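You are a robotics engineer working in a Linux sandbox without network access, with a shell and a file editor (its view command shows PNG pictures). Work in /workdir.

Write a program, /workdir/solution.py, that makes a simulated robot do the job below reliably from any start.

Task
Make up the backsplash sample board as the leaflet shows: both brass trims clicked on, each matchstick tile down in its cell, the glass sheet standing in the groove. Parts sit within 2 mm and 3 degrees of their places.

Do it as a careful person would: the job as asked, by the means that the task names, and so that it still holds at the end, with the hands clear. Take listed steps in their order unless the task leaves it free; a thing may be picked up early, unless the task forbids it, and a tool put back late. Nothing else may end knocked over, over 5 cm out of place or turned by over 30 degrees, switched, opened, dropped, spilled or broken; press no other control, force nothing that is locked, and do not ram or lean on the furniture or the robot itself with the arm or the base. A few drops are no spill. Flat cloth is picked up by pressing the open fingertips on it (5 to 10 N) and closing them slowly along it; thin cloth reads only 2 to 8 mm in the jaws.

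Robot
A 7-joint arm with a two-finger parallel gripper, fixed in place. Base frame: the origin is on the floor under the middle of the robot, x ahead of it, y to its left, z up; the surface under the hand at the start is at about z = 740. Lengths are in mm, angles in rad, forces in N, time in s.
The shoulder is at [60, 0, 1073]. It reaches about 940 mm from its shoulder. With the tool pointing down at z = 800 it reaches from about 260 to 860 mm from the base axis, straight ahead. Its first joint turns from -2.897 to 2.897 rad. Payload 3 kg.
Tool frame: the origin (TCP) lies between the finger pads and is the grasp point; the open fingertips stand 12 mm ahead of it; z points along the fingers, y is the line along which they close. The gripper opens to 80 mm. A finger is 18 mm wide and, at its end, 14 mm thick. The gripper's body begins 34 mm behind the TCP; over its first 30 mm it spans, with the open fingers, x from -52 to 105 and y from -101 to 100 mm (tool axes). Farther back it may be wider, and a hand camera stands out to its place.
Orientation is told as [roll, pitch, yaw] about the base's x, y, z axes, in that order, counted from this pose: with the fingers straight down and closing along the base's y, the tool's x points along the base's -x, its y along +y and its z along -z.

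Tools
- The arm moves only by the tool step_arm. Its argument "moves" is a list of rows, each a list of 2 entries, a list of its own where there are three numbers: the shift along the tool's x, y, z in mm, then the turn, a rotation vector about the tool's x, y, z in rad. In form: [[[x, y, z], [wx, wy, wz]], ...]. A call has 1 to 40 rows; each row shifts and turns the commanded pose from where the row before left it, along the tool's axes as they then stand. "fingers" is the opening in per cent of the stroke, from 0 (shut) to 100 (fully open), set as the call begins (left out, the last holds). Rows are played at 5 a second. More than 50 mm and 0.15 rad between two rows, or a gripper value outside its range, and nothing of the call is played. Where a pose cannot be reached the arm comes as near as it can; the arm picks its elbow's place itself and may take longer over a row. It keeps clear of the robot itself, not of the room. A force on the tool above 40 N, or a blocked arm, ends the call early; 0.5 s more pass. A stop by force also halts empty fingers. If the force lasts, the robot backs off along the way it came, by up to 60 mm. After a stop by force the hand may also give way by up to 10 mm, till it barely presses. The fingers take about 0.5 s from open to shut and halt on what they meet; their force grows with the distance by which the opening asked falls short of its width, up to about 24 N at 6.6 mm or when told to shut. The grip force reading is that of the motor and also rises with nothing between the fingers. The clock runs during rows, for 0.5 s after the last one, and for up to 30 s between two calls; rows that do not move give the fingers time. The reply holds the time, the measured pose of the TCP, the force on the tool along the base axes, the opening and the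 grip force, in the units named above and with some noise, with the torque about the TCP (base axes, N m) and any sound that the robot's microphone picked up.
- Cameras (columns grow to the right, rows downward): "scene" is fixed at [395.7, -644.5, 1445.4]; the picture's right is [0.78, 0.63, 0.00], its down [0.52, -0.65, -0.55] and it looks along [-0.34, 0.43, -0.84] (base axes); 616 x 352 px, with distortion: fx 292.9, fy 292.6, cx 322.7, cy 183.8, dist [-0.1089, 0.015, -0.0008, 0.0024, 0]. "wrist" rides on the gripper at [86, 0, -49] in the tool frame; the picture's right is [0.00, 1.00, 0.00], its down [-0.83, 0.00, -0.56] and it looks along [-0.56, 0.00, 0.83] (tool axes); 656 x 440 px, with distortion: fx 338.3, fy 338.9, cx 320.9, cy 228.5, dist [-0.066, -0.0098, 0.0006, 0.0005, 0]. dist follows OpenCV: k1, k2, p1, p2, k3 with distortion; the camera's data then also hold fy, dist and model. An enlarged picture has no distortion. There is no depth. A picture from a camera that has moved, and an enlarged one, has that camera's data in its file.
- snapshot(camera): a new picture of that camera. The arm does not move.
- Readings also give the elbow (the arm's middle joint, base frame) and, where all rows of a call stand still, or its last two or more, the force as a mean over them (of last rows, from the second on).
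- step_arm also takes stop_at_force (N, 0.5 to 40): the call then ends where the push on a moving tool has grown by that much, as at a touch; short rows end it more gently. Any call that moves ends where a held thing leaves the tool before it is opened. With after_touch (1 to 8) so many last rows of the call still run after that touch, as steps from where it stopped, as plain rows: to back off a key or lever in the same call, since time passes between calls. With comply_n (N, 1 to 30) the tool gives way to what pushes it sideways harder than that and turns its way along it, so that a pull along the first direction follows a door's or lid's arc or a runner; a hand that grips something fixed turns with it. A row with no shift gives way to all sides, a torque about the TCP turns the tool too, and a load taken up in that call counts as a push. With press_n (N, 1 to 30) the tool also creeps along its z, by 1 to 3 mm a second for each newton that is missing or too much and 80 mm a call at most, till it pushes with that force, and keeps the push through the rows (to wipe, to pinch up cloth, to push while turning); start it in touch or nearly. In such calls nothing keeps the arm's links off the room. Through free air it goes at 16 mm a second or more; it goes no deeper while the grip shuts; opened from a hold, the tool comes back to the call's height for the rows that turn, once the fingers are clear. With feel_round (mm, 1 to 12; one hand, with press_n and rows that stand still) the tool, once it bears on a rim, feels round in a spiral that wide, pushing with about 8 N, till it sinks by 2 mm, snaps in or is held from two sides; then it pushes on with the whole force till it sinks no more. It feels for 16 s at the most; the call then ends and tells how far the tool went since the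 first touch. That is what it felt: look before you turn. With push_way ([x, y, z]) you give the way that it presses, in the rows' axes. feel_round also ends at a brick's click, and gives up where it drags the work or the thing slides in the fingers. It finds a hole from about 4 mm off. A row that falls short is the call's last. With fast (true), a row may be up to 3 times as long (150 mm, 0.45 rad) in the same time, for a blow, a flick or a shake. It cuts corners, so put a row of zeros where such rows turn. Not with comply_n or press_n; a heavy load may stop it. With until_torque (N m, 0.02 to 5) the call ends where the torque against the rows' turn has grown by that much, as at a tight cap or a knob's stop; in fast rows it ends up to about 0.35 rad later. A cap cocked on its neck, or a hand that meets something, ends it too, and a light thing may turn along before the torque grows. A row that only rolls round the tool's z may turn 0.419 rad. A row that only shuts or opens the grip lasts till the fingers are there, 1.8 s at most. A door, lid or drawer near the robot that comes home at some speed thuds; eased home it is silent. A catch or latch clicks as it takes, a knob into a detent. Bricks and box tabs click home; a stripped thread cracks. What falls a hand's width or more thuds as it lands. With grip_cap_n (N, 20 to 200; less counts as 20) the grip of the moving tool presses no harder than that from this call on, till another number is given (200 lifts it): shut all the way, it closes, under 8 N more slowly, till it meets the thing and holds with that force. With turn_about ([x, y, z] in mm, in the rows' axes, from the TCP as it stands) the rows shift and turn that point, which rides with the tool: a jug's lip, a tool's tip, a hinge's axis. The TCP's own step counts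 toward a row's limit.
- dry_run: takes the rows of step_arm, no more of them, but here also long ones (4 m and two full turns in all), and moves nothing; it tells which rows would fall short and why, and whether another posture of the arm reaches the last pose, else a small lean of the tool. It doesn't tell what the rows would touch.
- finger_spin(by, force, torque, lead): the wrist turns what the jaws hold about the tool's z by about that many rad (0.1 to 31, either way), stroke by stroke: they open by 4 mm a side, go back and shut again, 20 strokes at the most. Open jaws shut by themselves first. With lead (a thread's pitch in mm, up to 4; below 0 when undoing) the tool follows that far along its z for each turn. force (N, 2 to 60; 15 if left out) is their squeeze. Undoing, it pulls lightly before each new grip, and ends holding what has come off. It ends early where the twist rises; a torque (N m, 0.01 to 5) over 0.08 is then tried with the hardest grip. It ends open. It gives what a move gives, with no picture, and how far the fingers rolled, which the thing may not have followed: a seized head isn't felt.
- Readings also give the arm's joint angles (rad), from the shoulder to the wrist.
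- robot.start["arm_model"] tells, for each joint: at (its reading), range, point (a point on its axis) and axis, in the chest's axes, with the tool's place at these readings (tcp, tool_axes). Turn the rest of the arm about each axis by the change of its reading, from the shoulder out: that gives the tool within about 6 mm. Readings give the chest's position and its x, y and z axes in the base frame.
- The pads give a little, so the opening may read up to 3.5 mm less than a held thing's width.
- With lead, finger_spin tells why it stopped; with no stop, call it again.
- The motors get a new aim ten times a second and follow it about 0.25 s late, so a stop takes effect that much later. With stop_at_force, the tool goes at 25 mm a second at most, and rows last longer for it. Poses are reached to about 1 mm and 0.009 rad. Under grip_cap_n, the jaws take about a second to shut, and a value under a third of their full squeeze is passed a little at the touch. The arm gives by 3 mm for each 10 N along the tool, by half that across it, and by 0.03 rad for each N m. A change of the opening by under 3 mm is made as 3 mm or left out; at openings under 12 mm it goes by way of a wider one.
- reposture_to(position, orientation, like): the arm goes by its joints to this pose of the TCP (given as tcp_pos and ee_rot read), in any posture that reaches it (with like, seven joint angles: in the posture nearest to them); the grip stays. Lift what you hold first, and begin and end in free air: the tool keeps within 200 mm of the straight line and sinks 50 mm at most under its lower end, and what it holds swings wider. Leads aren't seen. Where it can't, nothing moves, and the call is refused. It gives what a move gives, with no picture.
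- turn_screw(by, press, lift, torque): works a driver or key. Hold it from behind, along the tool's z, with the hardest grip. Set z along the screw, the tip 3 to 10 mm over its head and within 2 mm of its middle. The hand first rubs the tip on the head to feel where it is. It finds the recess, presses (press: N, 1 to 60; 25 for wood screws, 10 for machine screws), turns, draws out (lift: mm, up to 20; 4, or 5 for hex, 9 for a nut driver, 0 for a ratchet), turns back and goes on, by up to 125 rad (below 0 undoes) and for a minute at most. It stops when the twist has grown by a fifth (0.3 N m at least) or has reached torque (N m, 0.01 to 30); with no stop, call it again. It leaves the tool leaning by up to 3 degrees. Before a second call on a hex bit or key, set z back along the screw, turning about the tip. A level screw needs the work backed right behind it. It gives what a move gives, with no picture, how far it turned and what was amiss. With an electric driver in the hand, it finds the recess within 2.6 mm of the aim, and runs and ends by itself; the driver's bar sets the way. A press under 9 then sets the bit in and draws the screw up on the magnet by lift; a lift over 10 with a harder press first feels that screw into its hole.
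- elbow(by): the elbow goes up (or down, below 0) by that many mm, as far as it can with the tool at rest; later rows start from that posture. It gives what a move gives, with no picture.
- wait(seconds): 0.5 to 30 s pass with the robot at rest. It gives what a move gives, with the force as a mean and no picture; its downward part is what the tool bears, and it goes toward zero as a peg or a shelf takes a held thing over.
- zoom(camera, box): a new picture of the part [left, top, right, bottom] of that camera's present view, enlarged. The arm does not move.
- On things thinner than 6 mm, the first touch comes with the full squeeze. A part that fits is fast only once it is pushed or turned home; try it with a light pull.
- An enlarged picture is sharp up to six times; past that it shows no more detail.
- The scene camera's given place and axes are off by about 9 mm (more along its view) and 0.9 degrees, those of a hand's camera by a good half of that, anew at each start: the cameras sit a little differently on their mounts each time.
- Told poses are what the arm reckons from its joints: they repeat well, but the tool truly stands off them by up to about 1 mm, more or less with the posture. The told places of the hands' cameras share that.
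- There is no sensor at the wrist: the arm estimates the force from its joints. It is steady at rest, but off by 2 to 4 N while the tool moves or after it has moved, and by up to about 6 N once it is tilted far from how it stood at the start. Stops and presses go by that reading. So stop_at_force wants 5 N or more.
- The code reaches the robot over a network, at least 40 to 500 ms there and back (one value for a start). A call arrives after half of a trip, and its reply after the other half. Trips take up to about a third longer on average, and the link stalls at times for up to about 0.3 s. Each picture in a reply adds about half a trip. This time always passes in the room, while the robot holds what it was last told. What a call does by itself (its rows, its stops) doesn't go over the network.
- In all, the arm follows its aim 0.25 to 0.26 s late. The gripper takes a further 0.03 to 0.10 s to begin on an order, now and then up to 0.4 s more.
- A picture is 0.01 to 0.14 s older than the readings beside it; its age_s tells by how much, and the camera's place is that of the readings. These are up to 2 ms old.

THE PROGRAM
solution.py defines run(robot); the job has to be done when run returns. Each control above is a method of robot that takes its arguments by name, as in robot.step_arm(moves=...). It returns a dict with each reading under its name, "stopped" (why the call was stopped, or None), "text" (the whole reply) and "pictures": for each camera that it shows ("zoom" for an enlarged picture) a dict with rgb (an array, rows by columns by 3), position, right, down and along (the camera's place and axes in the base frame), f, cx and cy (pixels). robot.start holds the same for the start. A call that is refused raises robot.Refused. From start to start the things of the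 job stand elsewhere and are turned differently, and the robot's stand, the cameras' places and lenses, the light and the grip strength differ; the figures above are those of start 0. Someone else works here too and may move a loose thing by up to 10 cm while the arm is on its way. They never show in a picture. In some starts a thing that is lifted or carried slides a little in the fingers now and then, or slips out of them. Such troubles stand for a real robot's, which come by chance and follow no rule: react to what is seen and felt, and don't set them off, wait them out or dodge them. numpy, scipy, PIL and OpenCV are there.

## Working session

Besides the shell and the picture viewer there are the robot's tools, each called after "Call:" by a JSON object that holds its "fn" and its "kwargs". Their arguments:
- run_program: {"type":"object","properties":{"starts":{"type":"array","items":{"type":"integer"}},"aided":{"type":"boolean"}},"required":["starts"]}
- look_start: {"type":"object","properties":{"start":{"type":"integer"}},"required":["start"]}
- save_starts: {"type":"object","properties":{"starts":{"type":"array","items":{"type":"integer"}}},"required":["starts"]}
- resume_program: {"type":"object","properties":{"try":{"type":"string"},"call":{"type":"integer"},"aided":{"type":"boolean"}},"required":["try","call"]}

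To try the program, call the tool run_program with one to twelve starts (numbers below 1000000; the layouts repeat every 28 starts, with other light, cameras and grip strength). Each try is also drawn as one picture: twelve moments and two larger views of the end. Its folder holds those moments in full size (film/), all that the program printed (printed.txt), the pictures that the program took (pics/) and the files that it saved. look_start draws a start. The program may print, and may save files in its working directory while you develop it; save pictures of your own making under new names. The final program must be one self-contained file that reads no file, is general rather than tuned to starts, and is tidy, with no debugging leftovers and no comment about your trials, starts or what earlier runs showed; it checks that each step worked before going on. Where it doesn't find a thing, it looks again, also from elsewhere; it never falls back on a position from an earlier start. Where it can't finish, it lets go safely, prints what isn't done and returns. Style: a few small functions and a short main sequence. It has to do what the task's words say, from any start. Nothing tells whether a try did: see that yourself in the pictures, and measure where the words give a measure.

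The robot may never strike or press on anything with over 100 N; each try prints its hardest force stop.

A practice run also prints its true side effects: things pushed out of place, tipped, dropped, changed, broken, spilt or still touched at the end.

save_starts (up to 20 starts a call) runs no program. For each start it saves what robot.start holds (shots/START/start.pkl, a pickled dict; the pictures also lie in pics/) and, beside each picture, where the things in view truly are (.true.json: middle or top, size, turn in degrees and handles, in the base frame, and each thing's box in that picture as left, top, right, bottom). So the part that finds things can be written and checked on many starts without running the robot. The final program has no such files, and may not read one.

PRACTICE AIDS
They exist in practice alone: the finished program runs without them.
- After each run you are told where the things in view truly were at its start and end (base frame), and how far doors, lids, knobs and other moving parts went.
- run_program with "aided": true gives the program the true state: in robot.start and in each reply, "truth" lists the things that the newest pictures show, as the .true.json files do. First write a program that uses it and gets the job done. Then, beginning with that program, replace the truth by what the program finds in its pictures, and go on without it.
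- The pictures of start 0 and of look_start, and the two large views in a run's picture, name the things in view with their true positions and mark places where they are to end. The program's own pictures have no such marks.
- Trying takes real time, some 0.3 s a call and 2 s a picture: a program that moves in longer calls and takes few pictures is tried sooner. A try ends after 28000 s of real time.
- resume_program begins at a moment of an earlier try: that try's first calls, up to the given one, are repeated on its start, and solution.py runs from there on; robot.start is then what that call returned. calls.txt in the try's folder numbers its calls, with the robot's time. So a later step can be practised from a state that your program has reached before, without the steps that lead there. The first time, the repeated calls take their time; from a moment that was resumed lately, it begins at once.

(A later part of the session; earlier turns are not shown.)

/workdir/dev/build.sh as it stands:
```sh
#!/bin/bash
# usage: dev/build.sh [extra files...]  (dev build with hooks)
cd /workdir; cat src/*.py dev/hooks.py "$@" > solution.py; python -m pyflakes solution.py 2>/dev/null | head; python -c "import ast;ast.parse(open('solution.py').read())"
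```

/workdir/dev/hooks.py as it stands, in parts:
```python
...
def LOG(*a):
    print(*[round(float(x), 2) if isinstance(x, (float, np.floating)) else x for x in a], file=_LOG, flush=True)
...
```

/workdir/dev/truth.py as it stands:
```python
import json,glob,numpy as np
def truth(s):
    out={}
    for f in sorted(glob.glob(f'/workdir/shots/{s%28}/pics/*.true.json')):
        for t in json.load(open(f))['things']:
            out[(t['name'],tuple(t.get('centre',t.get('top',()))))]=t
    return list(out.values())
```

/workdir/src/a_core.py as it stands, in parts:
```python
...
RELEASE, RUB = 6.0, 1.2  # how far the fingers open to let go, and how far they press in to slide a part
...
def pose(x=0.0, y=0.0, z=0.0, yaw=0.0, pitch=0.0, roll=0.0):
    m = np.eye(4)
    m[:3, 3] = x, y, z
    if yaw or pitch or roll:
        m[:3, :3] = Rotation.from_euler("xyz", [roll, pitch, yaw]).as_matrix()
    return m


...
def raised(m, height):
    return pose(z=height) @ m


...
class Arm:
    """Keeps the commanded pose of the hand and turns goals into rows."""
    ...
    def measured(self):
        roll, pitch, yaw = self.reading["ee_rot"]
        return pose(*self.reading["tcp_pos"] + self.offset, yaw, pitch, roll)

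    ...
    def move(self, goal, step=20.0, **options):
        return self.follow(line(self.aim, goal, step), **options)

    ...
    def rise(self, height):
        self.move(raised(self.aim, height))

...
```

```bash
cd /workdir && cat src/d_bench.py src/e_plan.py
```

```text
# ---------------------------------------------------------------- the table and what is on it

def block(xs, ys, z, step):
    """A level grid of points over a rectangle."""
    axes = [np.linspace(low, high, int(np.ceil((high - low) / step)) + 1) for low, high in (xs, ys)]
    return lattice(*axes, z).reshape(-1, 3)


def finger_points(width):
    """Points on the fingers' tips and flanks, with 2 mm to spare."""
    tiers = block((-11, 11), (0, 16), -TIP, 4), block((-11, 11), (0, 16), 2, 8), block((-13, 13), (0, 29), 20, 7)
    finger = np.vstack(tiers) + [0, width / 2, 0]
    return np.vstack([finger, finger * [1, -1, 1]])


def body_points(margin):
    """Points on the undersides of the hand's body, its camera and its flange."""
    tiers = ((-27, 27, 100, 34), (27, 52, 40, 45), (-106, -65, 25, 48), (-34, 34, 104, 70), (-110, 52, 40, 72),
             (-85, 85, 60, 103))
    return np.vstack([block((back - margin, front + margin), (-side - margin, side + margin), z - margin, max(12, z / 4))
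                      for back, front, side, z in tiers])


BODY, TIGHT_BODY = body_points(7.0), body_points(1.5)
SHUT_FINGERS, FINGERTIPS = finger_points(0) + [0, 0, 6], block((-9, 9), (-14, 14), -TIP, 2)
WRIST = np.vstack([block((-40, 40), (-40, 40), -75, 20), block((-75, 75), (-75, 75), -45, 20)])


def under(part, margin):
    """Points under a part that is carried."""
    x, y, z = np.array(part.size) / 2 + margin
    return apply(part.at, block((-x, x), (-y, y), -z, 5))


def wider_than(mask, count):
    return cv2.morphologyEx(mask.astype(np.uint8), cv2.MORPH_OPEN, np.ones((count, count))) > 0


class Bench:
    """The parts on the table, and a map of how high things stand over it."""
    STEP = 2.0
    XS, YS = np.arange(-500, 560, STEP), np.arange(-800, 800, STEP)

    def __init__(self, board, views):
        self.board, self.ground = board, raised(board, -CELL_FLOOR)
        self.to_map = np.diag([1 / self.STEP] * 2 + [1, 1]) @ np.linalg.inv(self.ground @ pose(self.XS[0], self.YS[0]))
        self.walls, self.clutter = self.find_obstacles(views)
        self.fittings = [Part("frame", FRAME_SIZE, board @ pose(FRAME_X, 0, -11)),
                         Part("ribs", (117, 232, 10.8), board),
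                         Part("groove", (29.5, 226, 34), board @ pose(GROOVE_X))]
        self.loose, self.laid, self.colours = [], [], {}
        self.find_glass(views)
        self.take_stock(views)

    def plans(self, views, height):
        """The views' log colours on a plane, against those of the wood."""
        colours = np.array([v.plan(raised(self.ground, height), self.XS, self.YS) for v in views])
        features = log_colours(colours)
        features -= np.nanmedian(features[:, 150:330:5, 200:600:5], axis=(0, 1, 2))
        return features, colours

    def find_glass(self, views):
        """Note the glass and its rack, by the strip at the height of its top that is not wood in any view."""
        top = RACK_FLOOR + GLASS_SIZE[2]
        blueness = np.fmin.reduce(self.plans(views, top - 2)[0][..., 1])
        found = []
        for level in (0.2, 0.3, 0.4):
            for at, length, width, filled in rectangles(blueness > level, self.XS, self.YS):
                if 185 < length < 225 and width < 30:
                    glass = Part("glass", GLASS_SIZE, self.ground @ raised(at, top - GLASS_SIZE[2] / 2))
                    found += [glass.fitted(view, 6.0) for view in views]
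        if found:
            glass = max(found, key=lambda fit: sum(support(view, fit.outline, fit.at, 1.5) for view in views))
            self.fittings.append(Part("rack", RACK_SIZE, pose(*glass.at[:2, 3], SURFACE_Z + 13, yaw_of(glass.at))))
            self.loose.append(glass)

    def find_obstacles(self, views):
        """Heights of the leaflets, which lean back from their front edges, and a mask of the lesser things."""
        features, colours = self.plans(views, 0)
        features[colours[..., 0] > 245] = 0
        bright, blue, green = np.moveaxis(features, -1, 0)
        odd = (green - 0.3 * blue > 0.1) | (bright < -0.65)
        clutter = (np.fmin.reduce(blue) > 0.22) | (odd.sum(0) > 0.6 * np.isfinite(bright).sum(0))
        clutter[(np.abs(self.XS - FRAME_X) < 110)[:, None] & (np.abs(self.YS) < 145)] = False
        clutter = ndimage.binary_fill_holes(ndimage.binary_closing(clutter, iterations=3))
        wide = wider_than(clutter & (self.XS > 120)[:, None], 13)
        large = ndimage.binary_propagation(wider_than(wide, 31), mask=wide)
        large = ndimage.binary_dilation(large, np.ones((1, 17)))
        depth = np.cumsum(np.maximum.accumulate(large, axis=0), axis=0) * self.STEP
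        return np.where(depth > 0, np.minimum(LEAFLET_SLOPE * depth + 5, 290), -5.0), wider_than(clutter, 4)

    def outline_mask(self, part, margin):
        mask = np.zeros(self.walls.shape, np.uint8)
        outline = apply(self.to_map, corners(part.at, np.add(part.size, 2 * margin)))[:, 1::-1]
        cv2.fillConvexPoly(mask, cv2.convexHull(np.rint(outline).astype(np.int32)), 1)
        return mask > 0

    def lookup(self, heights, points):
        """How far the points lie above what the map shows under them."""
        x, y, z = apply(self.to_map, points).T
        return z - heights[np.clip(np.rint(x), 0, len(self.XS) - 1).astype(int),
                           np.clip(np.rint(y), 0, len(self.YS) - 1).astype(int)]

    def heights(self, without=()):
        heights = np.maximum(self.walls, np.where(self.clutter, 18.0, -5.0))
        for part in self.fittings + self.laid + self.loose:
            if part not in without:
                mask = self.outline_mask(part, 4.0 if part.kind == "glass" else 0.0)
                heights[mask] = np.maximum(heights[mask], corners(part.at, part.size)[:, 2].max() - SURFACE_Z)
        return heights

    def spot_fallen(self, view, wanted, heights, seen):
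        """A part like the wanted one that lies astray on the board, or None."""
        known = [part for part in self.laid + best_of(seen) if part.kind in (wanted.kind, "brass")]
        score, at = spot_by_colour(view, raised(self.board, 13), wanted, self.colours[wanted.kind], known)
        points = under(replace(wanted, at=at), -3.0)
        lengthwise, clearance = apply(np.linalg.inv(at), points)[:, 0], self.lookup(heights, points)
        fall = np.mean([clearance[side * lengthwise > -3].min() for side in (1, -1)])
        rough = replace(wanted, at=raised(at, -fall))
        fit = locate(view, rough, 4.0)
        LOG("fallen?", score, between(self.board, fit.at)[:3, 3], fit.share, TRUTH(fit.at))
        return replace(fit if fit.clear else rough, share=0.6 + score / 3) if score > 0.36 and not rough.on_table else None

    def take_stock(self, views, wanted=None):
        """Replace what is known of the loose tiles and trims by what the views show. The wanted
        part is looked for on the board too, if its like has been in the hand."""
        small = [part for part in self.loose if part.kind != "glass"]
        heights, seen = self.heights(small), []
        heights[heights < 19] = 0
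        for view in views:
            found = spot_parts(view) + [confirm(view, part) for part in small if in_sight(view, part)]
            seen += [part for part in found
                     if part and self.lookup(heights, np.linspace(part.at[:3, 3], view.camera[:3, 3], 200)[:70]).min() > 0]
        if wanted and wanted.kind in self.colours:
            seen += [part for part in (self.spot_fallen(view, wanted, heights, seen) for view in views) if part]
        seen = best_of(seen)
        for part in seen:
            self.clutter[self.outline_mask(part, 9.0)] = False
        gone = [part for part in small
                if any(in_sight(view, part) for view in views) or any(overlap(other, part) for other in seen)]
        self.loose = seen + [part for part in self.loose if part not in gone]

    def forget(self, part):
        self.loose = [other for other in self.loose if other is not part]

    def headroom(self, heights, hand, points, body=BODY):
        """How far the arm, with these points of the fingers or the load, is above everything."""
        points = np.vstack([apply(hand, np.vstack([body, points])), WRIST + wrist_place(hand)])
        return self.lookup(heights, points).min()

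    def route(self, start, goal, points):
        """A path over everything in the way, no higher than it needs to be."""
        heights = self.heights()
        for height in SURFACE_Z + np.array([70, 95, 130, 170, 230]):
            ends = [raised(m, max(0.0, height - m[2, 3])) for m in (start, goal)]
            if all(self.headroom(heights, m, points) > 10 for m in swing(*ends, fineness=3)):
                return arc(start, goal, height)
        return arc(start, goal, SURFACE_Z + 330)


def map_bench(arm, camera, board):
    """Survey the table till the glass, the tallest thing to keep clear of, is known."""
    for attempt in range(4):
        bench = Bench(board, list(survey(arm, camera, board, attempt)))
        if any(part.kind == "glass" for part in bench.loose):
            return bench
    raise Trouble("the glass sheet was not found")


# ---------------------------------------------------------------- planning

def places(board):
    """The parts as they belong, in the leaflet's order."""
    trims = [Part("brass", TRIM_SIZE, board @ pose(0, y, TRIM_TOP - TRIM_SIZE[2] / 2)) for y in (TRIM_Y, -TRIM_Y)]
    tiles = [Part(colour, tile_size(length / CELL_UNIT), board @ pose(*middle, TILE_HEIGHT / 2, np.pi / 2))
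             for colour, middle, length in cells()]
    return trims + tiles + [Part("glass", GLASS_SIZE, board @ pose(GROOVE_X, 0, GLASS_SIZE[2] / 2, np.pi / 2))]


@dataclass
class Grip:
    """The hand's pose in a part's frame, the part's width between the fingers and their opening round it."""
    hand: np.ndarray
    span: float
    gape: float


def grips(part, depths=None):
    """The ways to hold a part, the best first: by its sides or, if it is short enough, by its ends."""
    length, width, height = part.size
    if part.kind == "glass":
        return [Grip(pose(0, 0, height / 2 + TIP - 38, yaw), width, width + 24) for yaw in (0, np.pi)]
    shifts = [shift for shift in (0, -8, 8, -16, 16, -26, 26) if abs(shift) < length / 2 - 15]
    found = []
    for depth in depths or ((7,) if part.on_table else (9, 7, 4)):
        z = height / 2 + TIP - depth
        found += [Grip(pose(0, 0, z, yaw) @ pose(shift), width, width + play)
                  for shift, play, yaw in itertools.product(shifts, (14, 7), (0, np.pi))]
        found += [Grip(pose(0, 0, z, yaw), length, min(length + play, STROKE))
                  for play, yaw in itertools.product((14, 6), (np.pi / 2, -np.pi / 2)) if length < STROKE - 4]
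    return found


def set_downs(bench, heights, goal, grip):
    """Poses of the hand that let a part go over its place, the fingertips just above its neighbours.
    A trim may lean on its left edge, so that the hand clears the glass in its rack."""
    hinge = pose(0, goal.size[1] / 2, -goal.size[2] / 2)
    opened = finger_points(grip.span + RELEASE) + [0, 0, 4]
    for lean, turn in itertools.product((0, 0.25, 0.3, 0.36) if goal.kind == "brass" else (0,), (0, np.pi)):
        hand = goal.at @ hinge @ pose(roll=-lean) @ between(hinge, pose(yaw=turn)) @ grip.hand
        fall = max(0.0, 0.6 - bench.lookup(heights, apply(hand, finger_points(grip.span - 4))).min())
        hand = raised(hand, fall)
        if fall < 12 and reachable(hand) and bench.headroom(heights, hand, opened, TIGHT_BODY) > 0:
            yield hand


def useful_grips(bench, goal):
    heights = bench.heights()
    return [grip for grip in grips(goal, (7, 4)) if any(True for _ in set_downs(bench, heights, goal, grip))]


def free_grips(bench, heights, part, choices, spare=0.0):
    """Those of the grips for which there is room and reach where the part lies."""
    for grip in choices:
        hand = part.at @ grip.hand
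        if reachable(hand, spare) and bench.headroom(heights, hand, finger_points(grip.gape)) > 0:
            yield grip


def layovers(bench, part, grip, choices):
    """Poses of the hand that lay the part on a clear spot, where one of the chosen grips is free."""
    heights, room = bench.heights([part]), 35.0 if part.upset else 14.0
    spots = [at_polar(distance, polar(bench.board)[1] + turn, SURFACE_Z + part.size[2] / 2, yaw) for distance, turn, yaw
             in itertools.product(range(300, 680, 25), np.arange(-0.9, 0.91, 0.06), np.arange(4) * np.pi / 2)]
    for spot in sorted(spots, key=lambda m: np.linalg.norm((m - part.at)[:2, 3])):
        moved = replace(part, at=spot)
        if (bench.lookup(heights, under(moved, room) + [0, 0, room]).min() > 0
                and all(any(free_grips(bench, heights, moved, some, 20.0)) for some in ([grip], choices[:2]))):
            yield raised(spot @ grip.hand, 0.5)


def tipping_touches(part):
    """Ways to set the shut fingertips, leaning outward, on the left edge of a part."""
    hand = pose(0, part.size[1] / 2 - 5.5, part.size[2] / 2 + 1.1, np.pi / 2, 0.2) @ pose(9, 0, TIP)
    return [Grip(hand @ pose(yaw=turn), 0, 0) for turn in (0, np.pi)]


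def rolls(part):
    """Pairs of a touch and a track that roll a part to its left, onto its next face."""
    track = np.array([[1, -2.1], [4, -2.4], [7, -2.4], [10, -3.2], [13, -4.8], [15, -7], [20, -7]])
    return [(part.at @ touch.hand, track @ part.at[:3, 1:3].T) for touch in tipping_touches(part)]


def touches(part, alongs, acrosses=(0, -3, 3), tilts=(0.35, -0.35, 0.55, -0.55, 0.18, -0.18, 0.7, 0.8)):
    """Poses that set an edge or a corner of the shut fingertips on the part's top, the plainest first."""
    yaws = np.r_[yaw_of(part.at) + np.arange(4) * np.pi / 2, polar(part.at)[1] + np.arange(8, -5, -1) * np.pi / 8]
    for roll, x, y, tilt, yaw in itertools.product((0, 0.22, -0.22), alongs, acrosses, tilts, yaws):
        spot = pose(*apply(part.at, [x, y, part.size[2] / 2]), yaw, tilt, roll)
        yield spot @ pose(-9 * np.sign(tilt), 13 * np.sign(roll), TIP)


def can_touch(bench, heights, hand, body=TIGHT_BODY):
    return reachable(hand) and bench.headroom(heights, hand, SHUT_FINGERS, body) > 2


def sweeps(bench, goal):
    """For each side of a place, the first and last pose of a push with the shut fingertips that
    passes just over the neighbours and squares a part that stands proud."""
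    heights, (length, width, height) = bench.heights(), goal.size
    for turn, reach in ((0, length / 2), (np.pi, length / 2), (np.pi / 2, width / 2 - 2), (-np.pi / 2, width / 2 - 2)):
        side = goal.at @ pose(z=height / 2, yaw=turn)
        for run_up, lift, tilt, flip in itertools.product((11, 7, 4), (1.2, 2.6), (0, -0.35, -0.55), (0, np.pi)):
            ends = [side @ pose(reach + out, 0, lift, pitch=tilt) @ pose(9, 0, TIP, flip) for out in (run_up, 0)]
            if all(reachable(m) and bench.headroom(heights, m, FINGERTIPS, TIGHT_BODY) > 0.6 for m in ends):
                yield ends
                break


def slides(bench, part, in_the_way):
    """Shifts of the part over the table, the shortest first, after which it can be gripped."""
    choices = [grip for grip in grips(part) if grip.gape > grip.span + 10 and abs(grip.hand[0, 3]) < 20]
    heights, lanes = bench.heights([part]), bench.heights([p for p in bench.loose if p not in in_the_way])
    footprint = under(part, 1.5)
    turns = np.r_[yaw_of(part.at), yaw_of(bench.board)][:, None] + np.arange(24) * np.pi / 12
    ways = [np.array([np.cos(turn), np.sin(turn), 0]) for turn in turns.ravel()]
    streak = np.zeros(len(ways))
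    for length in np.arange(8.0, 330, 8):
        for index, way in enumerate(ways):
            if streak[index] >= 0:
                moved = replace(part, at=pose(*way * length) @ part.at)
                if bench.lookup(lanes, footprint + way * length).min() < 0:
                    streak[index] = -1
                else:
                    streak[index] = (streak[index] + 1) * any(free_grips(bench, heights, moved, choices, 15.0))
                if streak[index] in (3, 6):
                    yield way * length


def drags(bench, part):
    """Pairs of a touch and a track that bring the part toward where it can be gripped. Other loose
    parts are pushed aside, or only a piece of the way is gone, if there is nothing better."""
    heights, end = bench.heights([part]), part.size[0] / 2 - 8
    others = [other for other in bench.loose if other is not part]
    lanes = others, [other for other in others if other.kind == "glass"]
    for piece, in_the_way, body in itertools.product((400, 60, 30, 15), lanes, (BODY, TIGHT_BODY)):
        hands = [hand for hand in touches(part, (0, -end, end)) if can_touch(bench, heights, hand, body)]
        hands = hands[:60] + hands[60::len(hands) // 150 + 1]
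        for shift in slides(bench, part, in_the_way) if hands else ():
            length = min(piece, np.linalg.norm(shift))
            way = shift / np.linalg.norm(shift)
            steps = np.linspace(length, 0, int(length / 12) + 2)
            for hand in hands:
                if all(can_touch(bench, heights, pose(*way * step) @ hand, body) for step in steps):
                    yield hand, np.outer([0, min(length, 120)], way) - [0, 0, RUB]
```

```bash
cd /workdir && cat src/f_act.py
```

```text
# ---------------------------------------------------------------- the handwork

class Fitter:
    """Fetches the parts and sets them on the board."""

    def __init__(self, arm, camera, bench):
        self.arm, self.camera, self.bench = arm, camera, bench
        self.surveys = self.misses = 0

    def path_to(self, hand, width):
        return self.bench.route(self.arm.aim, hand, finger_points(max(width, self.arm.width)))

    def go(self, hand, width):
        self.arm.travel(self.path_to(hand, width), fingers=opening(width))

    def ease_posture(self):
        if self.arm.twisted:
            self.go(at_polar(450, polar(self.bench.board)[1], SURFACE_Z + 280), self.arm.width)
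            self.arm.untwist_elbow()

    def look_at(self, part, margin):
        return self.camera.look(corners(part.at, np.add(part.size, margin)))

    def rise_over(self, at, heights):
        """Bring the camera over a place, to the first of the heights that has room for the hand."""
        distance, bearing = polar(at)
        yaws = (np.pi, 0.0, np.pi / 2, -np.pi / 2) if distance > 600 else (0.0, np.pi, np.pi / 2, -np.pi / 2)
        tops = self.bench.heights()
        for slant, height, yaw in itertools.product((0, 0.2, 0.35), heights, yaws):
            hand = overlook(np.clip(distance - slant * height, 300, 780), bearing, yaw, height)
            if self.bench.headroom(tops, hand, finger_points(STROKE)) > 15:
                path = self.path_to(hand, STROKE)
                if self.arm.can_follow(path):
                    return self.arm.travel(path, fingers=100)
        raise Trouble("there is no pose to look from")

    def look_at_glass(self, glass):
        """A view of the glass from the side that faces the board's middle."""
        side = min((glass.at @ pose(yaw=turn) for turn in (np.pi / 2, -np.pi / 2)),
                   key=lambda m: between(m, self.bench.board)[0, 3])
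        self.go(facing(raised(side, 25), 270), STROKE)
        return self.look_at(glass, 50)

    def search(self, goal):
        """Look over the whole table again."""
        LOG("survey again")
        self.surveys += 1
        if self.surveys > 4:
            raise Trouble("it was not found where it can be reached")
        views = list(survey(self.arm, self.camera, self.bench.board, self.surveys))
        if goal.kind == "glass":
            self.bench.find_glass(views)
        else:
            self.bench.take_stock(views, goal)

    def find(self, goal, choices):
        """A loose part for the place. One that is in doubt or astray on the board comes first, then
        one that can be gripped as it lies."""
        def rank(part):
            heights = self.bench.heights([part])
            awkward = [not any(free_grips(self.bench, heights, part, some)) for some in (choices, grips(part))]
            return [part.clear, part.on_table] + awkward

        for _ in range(8):
            part = min((part for part in self.bench.loose if part.like(goal)), key=rank, default=None)
            if part is None:
                self.search(goal)
            elif part.kind == "glass":
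                seen = see_glass(self.look_at_glass(part), part)
                LOG("glass seen", seen.at[:3, 3], untwist(between(part.at, seen.at)) * [1, 1, 1, 57, 57, 57], seen.share)
                if seen.clear:
                    part.at = pose(*seen.at[:2, 3], part.at[2, 3], yaw_of(seen.at))
                    return part
                self.bench.forget(part)
            elif part.clear:
                return part
            else:
                self.rise_over(part.at, (280, 350, 430))
                self.bench.take_stock([self.camera.look()], goal)
                self.bench.forget(part)
        raise Trouble("it was not found")

    def stroke(self, plans):
        """Set the shut fingertips on a part and move them along a track, by the first of the plans
        that the arm can follow. Gives the track's end, or None if there is no such plan."""
        refused = []
        for hand, track in plans:
            if len(refused) == 40:
                break
            if any(hand is other for other in refused):
                continue
            approach = self.path_to(raised(hand, 30), 0)
            if not self.arm.can_follow(approach + [raised(hand, -3), pose(*track[-1]) @ hand]):
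                refused.append(hand)
                continue
            LOG("slide", hand[:3, 3], polar(hand)[0], "by", track[-1], "turn", wrist_turn(hand), "tilt", np.arccos(hand[2, 2]), "refused", len(refused))
            self.arm.travel(approach, fingers=0)
            self.arm.move(raised(hand, 12))
            touched = not self.arm.move(raised(hand, -4), step=1.5, stop_at_force=5)
            LOG("touched", touched, self.arm.aim[2, 3] - hand[2, 3])
            if touched and self.arm.aim[2, 3] < hand[2, 3] + 6:
                poses = [self.arm.aim] + [pose(*shift) @ self.arm.aim for shift in track]
                self.arm.follow([m for a, b in zip(poses, poses[1:]) for m in line(a, b, 5)], stop_at_force=18)
                LOG("slid", self.arm.reading["force"], self.arm.reading["stopped"])
            self.arm.rise(50)
            return track[-1]
        LOG("NO STROKE", len(refused))
        return None

    def first_grip(self, part, choices):
        """The first of the grips that is free and that the arm can get to, or None. After a miss,
        others come first."""
        free = list(free_grips(self.bench, self.bench.heights([part]), part, choices))
        first = 5 * self.misses % max(len(free), 1)
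        for grip in (free[first:] + free[:first])[:12]:
            hand = part.at @ grip.hand
            if self.arm.can_follow(self.path_to(raised(hand, 75), grip.gape) + [raised(hand, -2)]):
                LOG("grip", part.at[:2, 3], polar(part.at)[0], grip.hand[:2, 3], grip.span, grip.gape, "turn", wrist_turn(hand), "q", self.arm.reading["joint angles"])
                return grip
        return None

    def seen_grip(self, part, grip):
        """The grip as the camera shows it; None if the part does not show clearly between the fingers."""
        view = self.look_at(replace(part, at=self.arm.measured @ np.linalg.inv(grip.hand)), (30, 30, 10))
        held = replace(part, at=view.hand @ np.linalg.inv(grip.hand))
        seen = held.fitted(view, 0.0, refine="xy", windows=(2.5, 1.2, 0.7))
        seen = seen.fitted(view, 0.0, refine="xyz", windows=(1.2, 0.7, 0.5))
        shifted = max(support(view, seen.outline, pose(*view.hand[:3, 0] * shift) @ seen.at) for shift in (-3, 3))
        LOG("in hand", between(view.hand, seen.at)[:3, 3], (between(view.hand, seen.at) - between(view.hand, held.at))[:3, 3], seen.share, shifted, support(view, held.outline, held.at), TRUTH(view.hand))
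        return replace(grip, hand=between(seen.at, view.hand)) if seen.share > max(0.55, shifted + 0.08) else None

    def checked_grip(self, part, grip):
        """The grip as the fingers feel it and the camera shows it; None if the part is not properly in it."""
        span, hand = self.arm.width + PAD_GIVE, part.at @ grip.hand
        if part.kind != "glass" and span < 20:
            felt = part.lying(span < np.mean(part.size[1:]))
            if felt.size != part.size:
                part.become(felt)
            grip = replace(grip, hand=between(part.at, hand), span=part.size[1])
        if abs(span - grip.span) > 2.0:
            return None
        if part.kind == "glass" or part.upset or not part.on_table:
            return grip
        higher = self.arm.measured[2, 3] - hand[2, 3]
        return self.seen_grip(part, replace(grip, hand=raised(grip.hand, higher)))

    def pick(self, part, grip):
        """Take the part and tell how it is held; None, with the hand clear again, if that fails."""
        self.go(raised(part.at @ grip.hand, 75), grip.gape)
        if part.on_table:
            view = self.look_at(part, (40, 40, 0))
            seen = confirm(view, part)
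            LOG("hover", seen and (untwist(between(part.at, seen.at))[[0, 1, 5]] * [1, 1, 57], round(seen.share, 2)), TRUTH(part.at))
            if seen is None:
                self.misses += 1
                return None
            part.become(seen)
            part.upset |= part.kind == "brass" and shows_slot(view, part)
            self.bench.colours[part.kind] = colour_at(view, apply(part.at, top_points(part.size, 3.0)))
        hand = part.at @ grip.hand
        self.arm.move(raised(hand, 42 if part.kind == "glass" else 16))
        if self.arm.move(hand, step=3, settle=1, stop_at_force=7):
            self.arm.fingers(0)
            LOG("gripped", grip.span, self.arm.width, self.arm.reading["grasp_force"], self.arm.measured[2, 3] - hand[2, 3], "UPSET" * int(part.upset))
            held = self.checked_grip(part, grip)
            if held:
                return held
            self.arm.fingers(grip.gape)
        LOG("PICK FAILED", self.arm.reading["stopped"])
        self.misses += 1
        self.arm.rise(60)
        return None

    def bring(self, part, grip, hand):
        """Carry the held part to a pose of the hand. If it slips out, it will be looked for under the hand."""
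        load = under(replace(part, at=np.linalg.inv(grip.hand)), 6.0)
        self.bench.forget(part)
        try:
            self.arm.travel(self.bench.route(self.arm.aim, hand, np.vstack([load, finger_points(grip.span)])))
            if self.arm.width < grip.span - 3.5:
                raise Trouble("it slipped out of the fingers")
        except Trouble:
            fallen = pose(*self.arm.aim[:2, 3], part.at[2, 3], yaw_of(self.arm.aim @ np.linalg.inv(grip.hand)))
            self.bench.loose.append(replace(part, at=fallen, share=0.0))
            raise

    def set_down(self, grip, hand):
        """Lower the held part till it is at its height or touches, and let go."""
        self.arm.move(raised(hand, 8), settle=1)
        self.arm.move(hand, step=2, settle=1, stop_at_force=6)
        LOG("down", self.arm.measured[:3, 3] - hand[:3, 3], hand[2, 3], self.arm.reading["force"], bool(self.arm.reading["stopped"]))
        self.arm.fingers(grip.span + RELEASE)
        self.arm.rise(30)

    def lay_over(self, part, grip, choices):
        """Lay the held part down where it can be taken in a better way, and roll it over if it is upset."""
        choices = tipping_touches(part) if part.upset else choices
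        hand = next(layovers(self.bench, part, grip, choices), part.at @ grip.hand)
        LOG("layover", hand[:2, 3], "UPSET" * int(part.upset))
        self.bring(part, grip, raised(hand, 16))
        self.set_down(grip, hand)
        part.at = raised(hand, -0.5) @ np.linalg.inv(grip.hand)
        self.bench.loose.append(part)
        if part.upset:
            heights = self.bench.heights([part])
            self.stroke(plan for plan in rolls(part) if can_touch(self.bench, heights, plan[0]))

    def fetch(self, goal):
        """Get a part for the place into the fingers; gives the part and how it is held, or no grip
        if it has fallen over its place."""
        choices = useful_grips(self.bench, goal)
        for _ in range(10):
            self.ease_posture()
            part = self.find(goal, choices)
            if min(gap(part.at @ pose(yaw=turn), goal.at) for turn in (0, np.pi)) < 9:
                self.bench.forget(part)
                return part, None
            ready = part.kind == "glass" or part.on_table and not part.upset
            useful = ready and self.first_grip(part, choices)
            grip = useful or self.first_grip(part, grips(part))
            held = grip and self.pick(part, grip)
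            if held and useful and not part.upset and held.span == grip.span:
                return part, held
            if held:
                self.lay_over(part, held, choices)
            elif grip is None:
                shift = self.stroke(drags(self.bench, part))
                if shift is None:
                    self.bench.forget(part)
                else:
                    part.at = pose(*shift[:2]) @ part.at
            part.share = 0.0
        raise Trouble("it could not be picked up")

    def carry(self, part, goal, grip):
        """Bring the held part over its place, allowing for a slide in the fingers on the way; gives
        the pose at which to let it go."""
        for _ in range(3):
            hand = max(set_downs(self.bench, self.bench.heights([part]), goal, grip), default=None,
                       key=lambda m: (round(m[2, 2], 3), -abs(wrist_turn(m) - wrist_turn(self.arm.aim))))
            if hand is None:
                raise Trouble("there is no room to set it down")
            self.bring(part, grip, raised(hand, 32 if goal.kind == "glass" else 16))
            seen = goal.kind != "glass" and self.seen_grip(part, grip)
            if not seen or gap(seen.hand, grip.hand) < 1.5:
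                break
            LOG("SLID")
            grip = seen
        return hand

    def pressing_pose(self, goal):
        heights, hands = self.bench.heights(), touches(goal, [0], [0], (0, 0.18, -0.18, 0.35, -0.35, 0.55, -0.55))
        hand = min((hand for hand in hands if can_touch(self.bench, heights, hand)), default=None,
                   key=lambda m: (-round(m[2, 2], 3), abs(wrist_turn(m) - wrist_turn(self.arm.aim))))
        if hand is None:
            raise Trouble("there is no room to press it home")
        return hand

    def press(self, goal):
        """Press on the middle of a tile or a trim; gives how far its top stays above where it belongs."""
        hand = self.pressing_pose(goal)
        self.go(raised(hand, 28), 0)
        self.arm.move(raised(hand, 14))
        self.arm.move(raised(hand, -9), step=2, stop_at_force=26 if goal.kind == "brass" else 8)
        height = self.arm.measured[2, 3] - hand[2, 3]
        LOG("pressed", height, self.arm.reading["force"], self.arm.snaps, "tilt", np.arccos(min(1, hand[2, 2])))
        self.arm.rise(70)
        return height

    def rub_in(self, goal, reach):
        """Slide a trim that is caught on an end of its rail to and fro, so that it drops on."""
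        self.stroke([(self.pressing_pose(goal), np.outer([0, -reach, reach, 0], goal.at[:3, 0]) - [0, 0, RUB])])

    def square_up(self, goal):
        """Push a part that is caught on the ribs or the rail over its place, from each side in turn."""
        for start, end in sweeps(self.bench, goal):
            self.go(raised(start, 25), 0)
            free = self.arm.move(start, step=2, settle=1, stop_at_force=5)
            if free:
                self.arm.move(end, step=2, stop_at_force=8)
            LOG("sweep", between(goal.at, end)[:3, 3], np.arccos(min(1, end[2, 2])), free, self.arm.reading["stopped"] and self.arm.reading["force"])
            self.arm.rise(30)

    def seat(self, goal):
        """Press a tile or a trim home, squaring it up if it is caught, and taking it off if that fails."""
        snaps = self.arm.snaps
        for attempt in range(4):
            if attempt % 2 and goal.kind == "brass":
                self.rub_in(goal, 3.0 + attempt)
            elif attempt:
                self.square_up(goal)
            height = self.press(goal)
            seen = goal.fitted(self.look_at(goal, (40, 40, 0)), 0.0, windows=(2.0, 1.2, 0.7))
            LOG("laid", untwist(between(goal.at, seen.at))[[0, 1, 5]] * [1, 1, 57], seen.share, TRUTH(goal.at))
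            if self.arm.snaps > snaps if goal.kind == "brass" else abs(height) < 1.2 and seen.clear:
                return
            self.rise_over(goal.at, (190, 240, 300))
            seen = locate(self.look_at(goal, (70, 70, 0)), replace(goal, at=raised(goal.at, max(height, 0.0))), 9.0)
            LOG("NOT SEATED", untwist(between(goal.at, seen.at))[[0, 1, 5]] * [1, 1, 57], seen.share, TRUTH(goal.at))
            if seen.clear and gap(seen.at, goal.at) < 2.0:
                return
            if not seen.clear and height < 1.2:
                raise Trouble("it is not in its place")
        if self.take_off(seen, goal):
            raise Trouble("it did not go home")
        self.press(goal)

    def take_off(self, part, goal):
        """Lift a part that lies astray off the board and lay it on the table; False if it gives no hold."""
        grip = self.first_grip(part, grips(part))
        held = grip and self.pick(part, grip)
        if held:
            self.lay_over(part, held, useful_grips(self.bench, goal))
        return bool(held)

    def lower_glass(self, goal, hand):
        """Lower the glass into the groove, feeling along it if an end is caught; True once it is in."""
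        for offset in [(0, 0), (2.5, 0), (-2.5, 0), (0, 2), (0, -2), (5, 0), (-5, 0), (8, 0), (-8, 0)]:
            aim = pose(*goal.at[:3, :2] @ offset) @ hand
            self.arm.move(raised(aim, 32), settle=1)
            self.arm.move(raised(aim, -4), step=2, stop_at_force=6)
            LOG("glass down", offset, self.arm.measured[2, 3] - hand[2, 3], self.arm.reading["force"], self.arm.reading["torque"])
            if self.arm.measured[2, 3] < hand[2, 3] + 10:
                return True
            self.arm.rise(hand[2, 3] + 32 - self.arm.aim[2, 3])
        return False

    def glass_error(self, goal):
        """How far the middle of the glass's top is from its place, in the glass's axes, with the
        tiles in the same view as the reference."""
        view = self.look_at_glass(goal)
        seen = see_glass(view, goal)
        if not seen.clear:
            raise Trouble("it does not show in the groove")
        tiles = [(tile, tile.fitted(view, 3.0)) for tile in self.bench.laid if tile.kind != "brass"]
        drifts = [between(tile.at, fit.at)[:3, 3] for tile, fit in tiles if fit.share > 0.7]
        top = np.array([0, 0, GLASS_SIZE[2] / 2])
        return apply(between(goal.at, seen.at), top) - top - np.median(drifts or [np.zeros(3)], axis=0)

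    def stand_glass(self, goal, grip):
        """Let go of the glass in the groove, and set it again till it stands upright in the middle."""
        self.bench.laid.append(goal)
        for _ in range(4):
            self.arm.rise(-1.5)
            hand = raised(self.arm.aim, 2.0)
            self.arm.fingers(grip.gape)
            self.arm.rise(70)
            along, across, up = self.glass_error(goal)
            LOG("glass error", along, across, up)
            if abs(along) < 1.0 and abs(across) < 2.2 and abs(up) < 2.5:
                return
            self.go(raised(hand, 60), grip.gape)
            if self.arm.move(hand, step=5, settle=1, stop_at_force=7):
                self.arm.fingers(0)
                hand = pose(*-along * goal.at[:3, 0]) @ hand
                self.arm.rise(3.0)
                self.arm.move(raised(hand, 3.0), settle=1, stop_at_force=6)
                self.arm.move(raised(self.arm.aim, -16), step=2, stop_at_force=6)
        self.arm.fingers(grip.gape)
        self.arm.rise(70)

    def fit(self, goal):
        """Put one part in its place."""
        part, grip = self.fetch(goal)
        hand = grip and self.carry(part, goal, grip)
        if goal.kind != "glass":
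            if grip:
                self.set_down(grip, hand)
            self.seat(goal)
            self.bench.laid.append(goal)
        elif self.lower_glass(goal, hand):
            self.stand_glass(goal, grip)
        else:
            self.bring(part, grip, raised(part.at @ grip.hand, 32))
            self.bench.loose.append(part)
            raise Trouble("it does not go into the groove")

    def make_up(self, goals):
        """Put the parts in their places one after the other, with a few tries for each."""
        for goal in goals:
            LOG("=====", goals.index(goal), goal.kind, goal.size[0], "call", _CALLS[0])
            self.surveys = self.misses = 0
            for _ in range(4):
                try:
                    if goal not in self.bench.laid:
                        self.fit(goal)
                except Trouble as trouble:
                    LOG("TROUBLE", trouble, self.arm.reading["text"][:900].replace("\n", " | "))
                    print(f"{goal.kind} part: {trouble}")
                    self.arm.let_go()

    def amiss(self, goals):
        """The parts that were not laid, or that a last look does not show in their places."""
        self.rise_over(self.bench.board, (330, 430))
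        view = self.camera.look(corners(self.bench.board, (330, 330, 0)))
        seen = [see_glass(view, goal) if goal.kind == "glass" else goal.fitted(view, 3.0) for goal in goals]
        for goal, fit in zip(goals, seen):
            LOG("final", goal.kind, untwist(between(goal.at, fit.at))[[0, 1, 5]] * [1, 1, 57], fit.share)
        return [goal for goal, fit in zip(goals, seen)
                if goal not in self.bench.laid or not fit.clear or gap(fit.at, goal.at) > 3.5]


def run(robot):
    arm = Arm(robot)
    camera = Camera(arm)
    try:
        board = calibrate(arm, camera)
        LOG("SURVEY")
        fitter = Fitter(arm, camera, map_bench(arm, camera, board))
        LOG("board", board[:2, 3], np.degrees(yaw_of(board)), len(fitter.bench.loose))
        goals = places(board)
        fitter.make_up(goals)
        amiss = [f"part {goals.index(goal) + 1} ({goal.kind})" for goal in fitter.amiss(goals)]
        print("Not done: " + ", ".join(amiss) if amiss else "The board is made up.")
    except Trouble as trouble:
        arm.let_go()
        print(f"Not done: the board is not known to be made up, for {trouble}.")
```

```bash
cd /workdir && cat dev/ev.py dev/common.py dev/showlog.py; cat dev/exp10.py dev/exp11.py; ls runs | tr '\n' ' '; df -h /workdir | tail -1
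```

```text
import sys,re
def sections(run):
    out=[];cur=['head']
    for l in open(f'/workdir/runs/{run}/log.txt'):
        l=l.rstrip()
        if l.startswith('====='): out.append(cur);cur=[]
        cur.append(l)
    out.append(cur); return out
if __name__=='__main__':
  if ':' in sys.argv[1]:
    n=int(sys.argv[2]) if len(sys.argv)>2 and sys.argv[2].isdigit() else 40
    for spec in [a for a in sys.argv[1:] if ':' in a]:
        run,idx=spec.split(':')
        for k in idx.split(','):
            L=[];v=''
            for l in sections(run)[int(k)+1]:
                if l.startswith('  view'): v+='v'+l.split()[1]+' '; continue
                if l.startswith('final'): continue
                l=re.sub(r'np.float64|array|\s(?=\s)','',l); l=re.sub(r' q \[.*','',l)
                if len(v)>24: v=v[:10]+'..'+v[-10:]
                L.append((v+l)[:170]); v=''
            print(run,'\n'.join(L[:n]))
  else:
    for run in sys.argv[1:]:
        run=run.split('/')[-1]; s=[]
        for sec in sections(run)[1:]:
            t='\n'.join(sec)
            c={k:t.count(p) for k,p in dict(sv='survey again',pf='PICK FAILED',hn='hover None',ns='NOT SEATED',tr='TROUBLE',sl='\nslide',lo='layover',slip='left the tool',f40='limit at 40 N',sw='\nsweep',ge='glass error',up='UPSET',rp='reposture',SLID='SLID',inj='INJECT').items()}
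            c={k:v for k,v in c.items() if v}
            if c: s.append(sec[0].split()[1]+':'+','.join(f'{k}{v if v>1 else ""}' for k,v in c.items()))
        print(run,' '.join(s))
import pickle,sys,glob,time
sys.path.insert(0,'/workdir/dev')
from truth import truth
from mont import mont
import glob as _g
for _f in sorted(_g.glob('/workdir/src/*.py')): exec(compile(open(_f).read(),_f,'exec'))
np.set_printoptions(precision=2,suppress=True,linewidth=190)
def LOG(*a): pass
def TRUTH(*a): return ""
def _pic(p):
    return dict(p,rgb=cv2.imdecode(p['rgb'],1)) if p['rgb'].ndim<3 else p
class _Views:
    def __init__(s,log,corr): s.log,s.corr=log,corr
    def __len__(s): return len(s.log)
    def __getitem__(s,k):
        if isinstance(k,slice): return [s[i] for i in range(*k.indices(len(s)))]
        return View(_pic(s.log[k][0]),s.corr,s.log[k][1])
def load(run):
    d=pickle.load(open(f'/workdir/runs/{run}/log.pkl','rb'))
    v=_Views(d[0],d[2]); first=d[3] if len(d)>3 else len(v)-7
    v.survey=lambda: v[first:first+7]
    return v,d[1]
def show(ims,cols,name='a',scale=1):
    m=mont([np.clip(np.nan_to_num(i if i.ndim==3 else np.dstack([i]*3)),0,255).astype(np.uint8)[:,:,::-1] for i in ims],cols)
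    cv2.imwrite(f'/workdir/v/{name}.png',cv2.resize(m,None,fx=scale,fy=scale,interpolation=cv2.INTER_AREA))
exec(open('/workdir/dev/common.py').read())
ims=[]
for spec in sys.argv[3:]:
    run,idx=spec.split(':'); v,_=load(run)
    for k in idx.split(','):
        im=cv2.resize(v[int(k)].rgb,(656,440)); cv2.putText(im,f'{run}:{k}',(5,22),0,0.8,(255,0,255),2); ims.append(im)
show(ims,int(sys.argv[1]),scale=float(sys.argv[2]))

_bring=Fitter.bring; _mk=Fitter.make_up; _dropped=set(); _n={}
def _carry_drop(self,part,goal,grip,_c=Fitter.carry):
    _n.setdefault(id(goal),len(_n))
    if id(goal) in _dropped or (_n[id(goal)]+int(self.bench.board[0,3]))%3 or goal.kind in ('glass',) or (goal.kind=='brass' and not _TRIMS): return _c(self,part,goal,grip)
    _dropped.add(id(goal)); rng=_STATE.setdefault('rng',np.random.default_rng(int(self.bench.board[0,3]*10)))
    h=self.bench.heights([part])
    for _ in range(200):
        at=self.bench.board@pose(rng.uniform(-65,55),rng.uniform(-120,120),rng.uniform(35,55),np.pi/2+rng.normal(0,.5)+np.pi*rng.integers(2))
        if rng.random()<.15: at=raised(goal.at,25)@pose(*rng.normal(0,4,2),0,np.pi*rng.integers(2))
        hand=at@grip.hand
        if reachable(hand,10) and self.bench.headroom(h,hand,finger_points(80))>10: break
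    LOG('INJECT drop',between(self.bench.board,at)[:3,3],np.degrees(wrap(yaw_of(between(self.bench.board,at)),np.pi/2,np.pi)))
    tr=self.arm.travel
    def travel(path,**k):
        tr(path,**k); self.arm.fingers(grip.span+6); self.arm.fingers(0); self.arm.travel=tr
    self.arm.travel=travel
    self.bring(part,grip,hand)
    LOG('NOT DROPPED?')
    return _c(self,part,goal,grip)
Fitter.carry=_carry_drop
_TRIMS=True

def _exp(robot):
    arm=Arm(robot); top=raised(arm.aim,-70); LOG(top[:3,3])
    way=np.array([1.0,0,0])
    for s in (-1,1,-1):
        arm.move(raised(top,8))
        arm.move(raised(top,-8),step=1.5,stop_at_force=5)
        LOG('touch',arm.measured[:3,3]-top[:3,3],arm.reading['force'])
        a=raised(arm.aim,-RUB)
        for d in (0,1,2,3):
            arm.move(pose(*way*s*d)@a,step=1,stop_at_force=18)
            LOG('  rub',s*d,arm.measured[:3,3]-top[:3,3],arm.reading['force'],arm.reading['stopped'])
        arm.rise(8)
        arm.move(raised(top,8))
        arm.move(raised(top,-13),step=2,stop_at_force=26)
        LOG('press',arm.measured[:3,3]-top[:3,3],arm.snaps)
        if arm.snaps: break
_run=_exp
002_start1 004_start0 005_start0 006_start0 007_start0 008_start0 009_start0 009_start1 009_start11 009_start13 009_start17 009_start2 009_start3 009_start4 009_start5 009_start7 010_start0 010_start11 010_start19 010_start4 011_start19 012_start19 013_start0 014_start0 015_start0 016_start0 017_start0 018_start0 018_start1 018_start10 018_start11 018_start2 018_start3 018_start4 018_start5 018_start6 018_start7 018_start8 018_start9 019_start2 019_start4 020_start4 021_start4 022_start4 023_start7 024_start7 025_start12 025_start13 025_start14 025_start15 025_start16 025_start17 025_start18 025_start19 026_start2 026_start6 027_start2 028_start2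 029_start20 029_start21 029_start22 /dev/vda        252G  6.1G   76G   8% /
```

```bash
cd /workdir && python dev/ev.py runs/025_start15 runs/018_start4 runs/025_start17 runs/025_start16; grep -n "=====" runs/025_start15/log.txt | tail -5; grep -E "^(slide|touched|slid|  EVENT)" runs/025_start15/log.txt | head -24 | cut -c1-220; ls runs/025_start15; sed -n 330,372p runs/025_start15/calls.txt | cut -c1-200
```

```text
025_start15 2:rp 6:rp 15:pf 17:sl6,f407 18:ge,rp
018_start4 0:rp 1:sl2,rp 8:sl 13:pf 15:sl 17:tr2,sl28,f4045,rp2 18:rp
025_start17 0:ns4,tr,lo,sw12 4:sl 6:pf 8:pf 11:sv41,tr3,rp27 13:rp 15:sl 16:sl 18:ge
025_start16 2:ns4,sw12,rp 3:pf,ns4,sw12 4:sv9,tr3,slip2,rp 5:tr,slip2,rp 13:ns,sw4 15:ns5,tr,lo,sw16 16:ns12,tr3,lo3,sw36 18:ge,rp
182:===== 14 blue 100.0 call 272
193:===== 15 white 48.0 call 289
212:===== 16 grey 100.0 call 318
223:===== 17 blue 48.0 call 335
262:===== 18 glass 200.0 call 406
  EVENT 45 90.2 snap None [532.0, 215.4, 785.4] 0.0
  EVENT 62 121.0 snap stopped in row 12: the force on the tool changed by as much as was asked; the commanded pose now lies on the row's line, as far along as the tool got [531.8, -13.1, 785.5] 0.0
slide [291.4  -55.97 764.73] 238.07 by [ 50.95 -38.73  -1.2 ] turn 0.37 tilt 0.35 refused 0
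touched True -0.61
slid [0.2, -1.0, 1.1] None
slide [300.45 -56.26 764.73] 246.94 by [ 51.99 -20.81  -1.2 ] turn -1.2 tilt 0.35 refused 0
touched True -0.12
  EVENT 349 590.6 None stopped in row 8: the force on the tool passed its limit at 40 N (the readings are from after the stop); the commanded pose is now the measured one [323.3, -66.0, 764.8] 0.0
slid [1.3, -2.5, -0.1] stopped in row 8: the force on the tool passed its limit at 40 N (the readings are from after the stop); the commanded pose is now the measured one
slide [311.43 -60.49 764.73] 258.6 by [ 29.66 -37.74  -1.2 ] turn -1.19 tilt 0.35 refused 0
touched True -0.36
slid [1.6, -0.8, 2.4] stopped in row 4: the force on the tool changed by as much as was asked; the commanded pose now lies on the row's line, as far along as the tool got
slide [313.07 -62.3  764.73] 260.63 by [ 30.03 -37.45  -1.2 ] turn -1.18 tilt 0.35 refused 0
touched True -0.36
slid [1.8, -3.7, 4.0] stopped in row 4: the force on the tool changed by as much as was asked; the commanded pose now lies on the row's line, as far along as the tool got
slide [314.53 -64.19 764.73] 262.5 by [ 32.13 -23.83  -1.2 ] turn -1.18 tilt 0.35 refused 0
touched True -0.61
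  EVENT 376 639.4 None stopped in row 4: the force on the tool passed its limit at 40 N (the readings are from after the stop); the commanded pose is now the measured one [318.0, -68.1, 764.9] 0.0
slid [-0.5, -0.6, -0.6] stopped in row 4: the force on the tool passed its limit at 40 N (the readings are from after the stop); the commanded pose is now the measured one
slide [315.75 -66.35 764.73] 264.21 by [ 32.19 -23.74  -1.2 ] turn -1.17 tilt 0.35 refused 0
  EVENT 384 654.4 None stopped in row 11: the force on the tool passed its limit at 40 N (the readings are from after the stop); the commanded pose is now the measured one [315.6, -67.2, 764.6] 0.0
touched True -0.36
  EVENT 385 655.7 None stopped in row 4: the force on the tool passed its limit at 40 N (the readings are from after the stop); the commanded pose is now the measured one [321.0, -71.7, 764.9] 0.0
slid [2.0, -2.9, 0.2] stopped in row 4: the force on the tool passed its limit at 40 N (the readings are from after the stop); the commanded pose is now the measured one
calls.txt
film
film.png
log.pkl
log.txt
pics
printed.txt
solution.py
330 555.1 s step_arm
331 557.2 s step_arm
332 558.0 s step_arm
333 560.6 s step_arm
334 562.1 s step_arm
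335 562.2 s zoom
336 562.7 s dry_run
337 567.9 s step_arm
338 568.7 s step_arm
339 571.4 s step_arm
340 574.8 s step_arm
341 576.0 s step_arm
342 576.2 s dry_run
343 579.4 s step_arm
344 579.5 s zoom
345 580.4 s dry_run
346 585.0 s step_arm
347 585.8 s step_arm
348 588.4 s step_arm
349 590.6 s step_arm
350 591.8 s step_arm
351 592.0 s dry_run
352 596.6 s step_arm
353 596.7 s zoom
354 597.6 s dry_run
355 602.1 s step_arm
356 603.1 s step_arm
357 605.8 s step_arm
358 607.1 s step_arm
359 608.4 s step_arm
360 608.5 s dry_run
361 612.9 s step_arm
362 613.0 s zoom
363 613.9 s dry_run
364 618.7 s step_arm
365 619.5 s step_arm
366 622.1 s step_arm
367 623.5 s step_arm
368 624.7 s step_arm
369 624.8 s dry_run
370 629.2 s step_arm
371 629.3 s zoom
372 630.3 s dry_run
```

```bash
cd /workdir && cat > dev/exp11.py <<'EOF'

def _exp(robot):
    arm=Arm(robot); LOG(arm.aim[:3,3], arm.reading['joint angles'], [ (j['range']) for j in robot.start.get('arm_model',{}).get('joints',[])] if 'arm_model' in robot.start and isinstance(robot.start['arm_model'],dict) else robot.start.keys())
    top=raised(arm.aim,764.73-arm.aim[2,3]); way=np.array([29.66,-37.74,0])/48
    def say(tag): LOG(tag,arm.measured[:3,3]-top[:3,3],arm.reading['force'],arm.reading['torque'],arm.reading['joint angles'],str(arm.reading['stopped'])[:60])
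    arm.move(raised(top,4),step=2,settle=1); say('above')
    arm.move(pose(*way*20)@raised(top,4),step=5,stop_at_force=18); say('free')
    arm.move(raised(top,4),step=5,settle=1); say('back')
    robot.snapshot(camera='scene'); robot.snapshot(camera='wrist')
    arm.move(raised(top,-4),step=1.5,stop_at_force=5); say('touch')
    a=raised(arm.aim,-RUB)
    for d in (0,0.7,1.4,2.1,3,4,5,6,8,10):
        ok=arm.move(pose(*way*d)@a,step=1,settle=1); say('rub %s'%d)
        if not ok: break
    robot.snapshot(camera='scene'); robot.snapshot(camera='wrist')
    arm.rise(20)
_run=_exp
EOF
dev/build.sh dev/exp11.py
```

```text
(no output)
```

Call:
{"fn": "resume_program", "kwargs": {"try": "025_start15", "call": 356}}

```text
start 15: the program ran to its end; ended at 623 s after 19 calls; force stops 1, the hardest at 40 N; side effects: none; picture: runs/030_start15/film.png
truly, at the start (base frame, mm): medium matchstick tile middle [699.0, 273.0, 745.0], turned 114.0 degrees; short matchstick tile middle [494.0, -337.0, 745.0], turned -32.0 degrees; medium matchstick tile middle [611.0, 335.0, 745.0], turned 28.0 degrees; long matchstick tile middle [314.0, 93.0, 745.0], turned 54.0 degrees; long matchstick tile middle [346.0, 318.0, 745.0], turned 150.0 degrees; short matchstick tile middle [711.0, 67.0, 745.0], turned -87.0 degrees; medium matchstick tile middle [563.0, -217.0, 745.0], turned 0.0 degrees; medium matchstick tile middle [435.0, -255.0, 745.0], turned 117.0 degrees; medium matchstick tile middle [401.0, 232.0, 745.0], turned 7.0 degrees; medium matchstick tile middle [560.0, 454.0, 745.0], turned -146.0 degrees; short matchstick tile middle [483.0, 336.0, 745.0], turned -21.0 degrees; long matchstick tile middle [601.0, 269.0, 745.0], turned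 -4.0 degrees; long matchstick tile middle [691.0, -340.0, 745.0], turned 165.0 degrees; short matchstick tile middle [409.0, 74.0, 745.0], turned 140.0 degrees; long matchstick tile middle [796.0, -134.0, 745.0], turned -138.0 degrees; short matchstick tile middle [295.0, -56.0, 745.0], turned -82.0 degrees
truly, at the end (base frame, mm): medium matchstick tile middle [579.0, 165.0, 766.0], turned 90.0 degrees; short matchstick tile middle [580.0, 100.0, 766.0], turned 91.0 degrees; medium matchstick tile middle [579.0, 35.0, 766.0], turned 90.0 degrees; long matchstick tile middle [561.0, 152.0, 766.0], turned 90.0 degrees; long matchstick tile middle [485.0, 100.0, 766.0], turned 90.0 degrees; short matchstick tile middle [542.0, 178.0, 766.0], turned -90.0 degrees; medium matchstick tile middle [542.0, 113.0, 766.0], turned 89.0 degrees; medium matchstick tile middle [522.0, 87.0, 766.0], turned 90.0 degrees; medium matchstick tile middle [523.0, 165.0, 766.0], turned 90.0 degrees; medium matchstick tile middle [541.0, 35.0, 766.0], turned 90.0 degrees; short matchstick tile middle [523.0, 22.0, 766.0], turned -90.0 degrees; long matchstick tile middle [504.0, 152.0, 766.0], turned 90.0 degrees; long matchstick tile middle [504.0, 48.0, 766.0], turned -90.0 degrees; short matchstick tile middle [485.0, 178.0, 766.0], turned -90.0 degrees; long matchstick tile middle [561.0, 48.0, 766.0], turned -90.0 degrees; short matchstick tile middle [319.0, -72.0, 745.0], turned -82.0 degrees
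```

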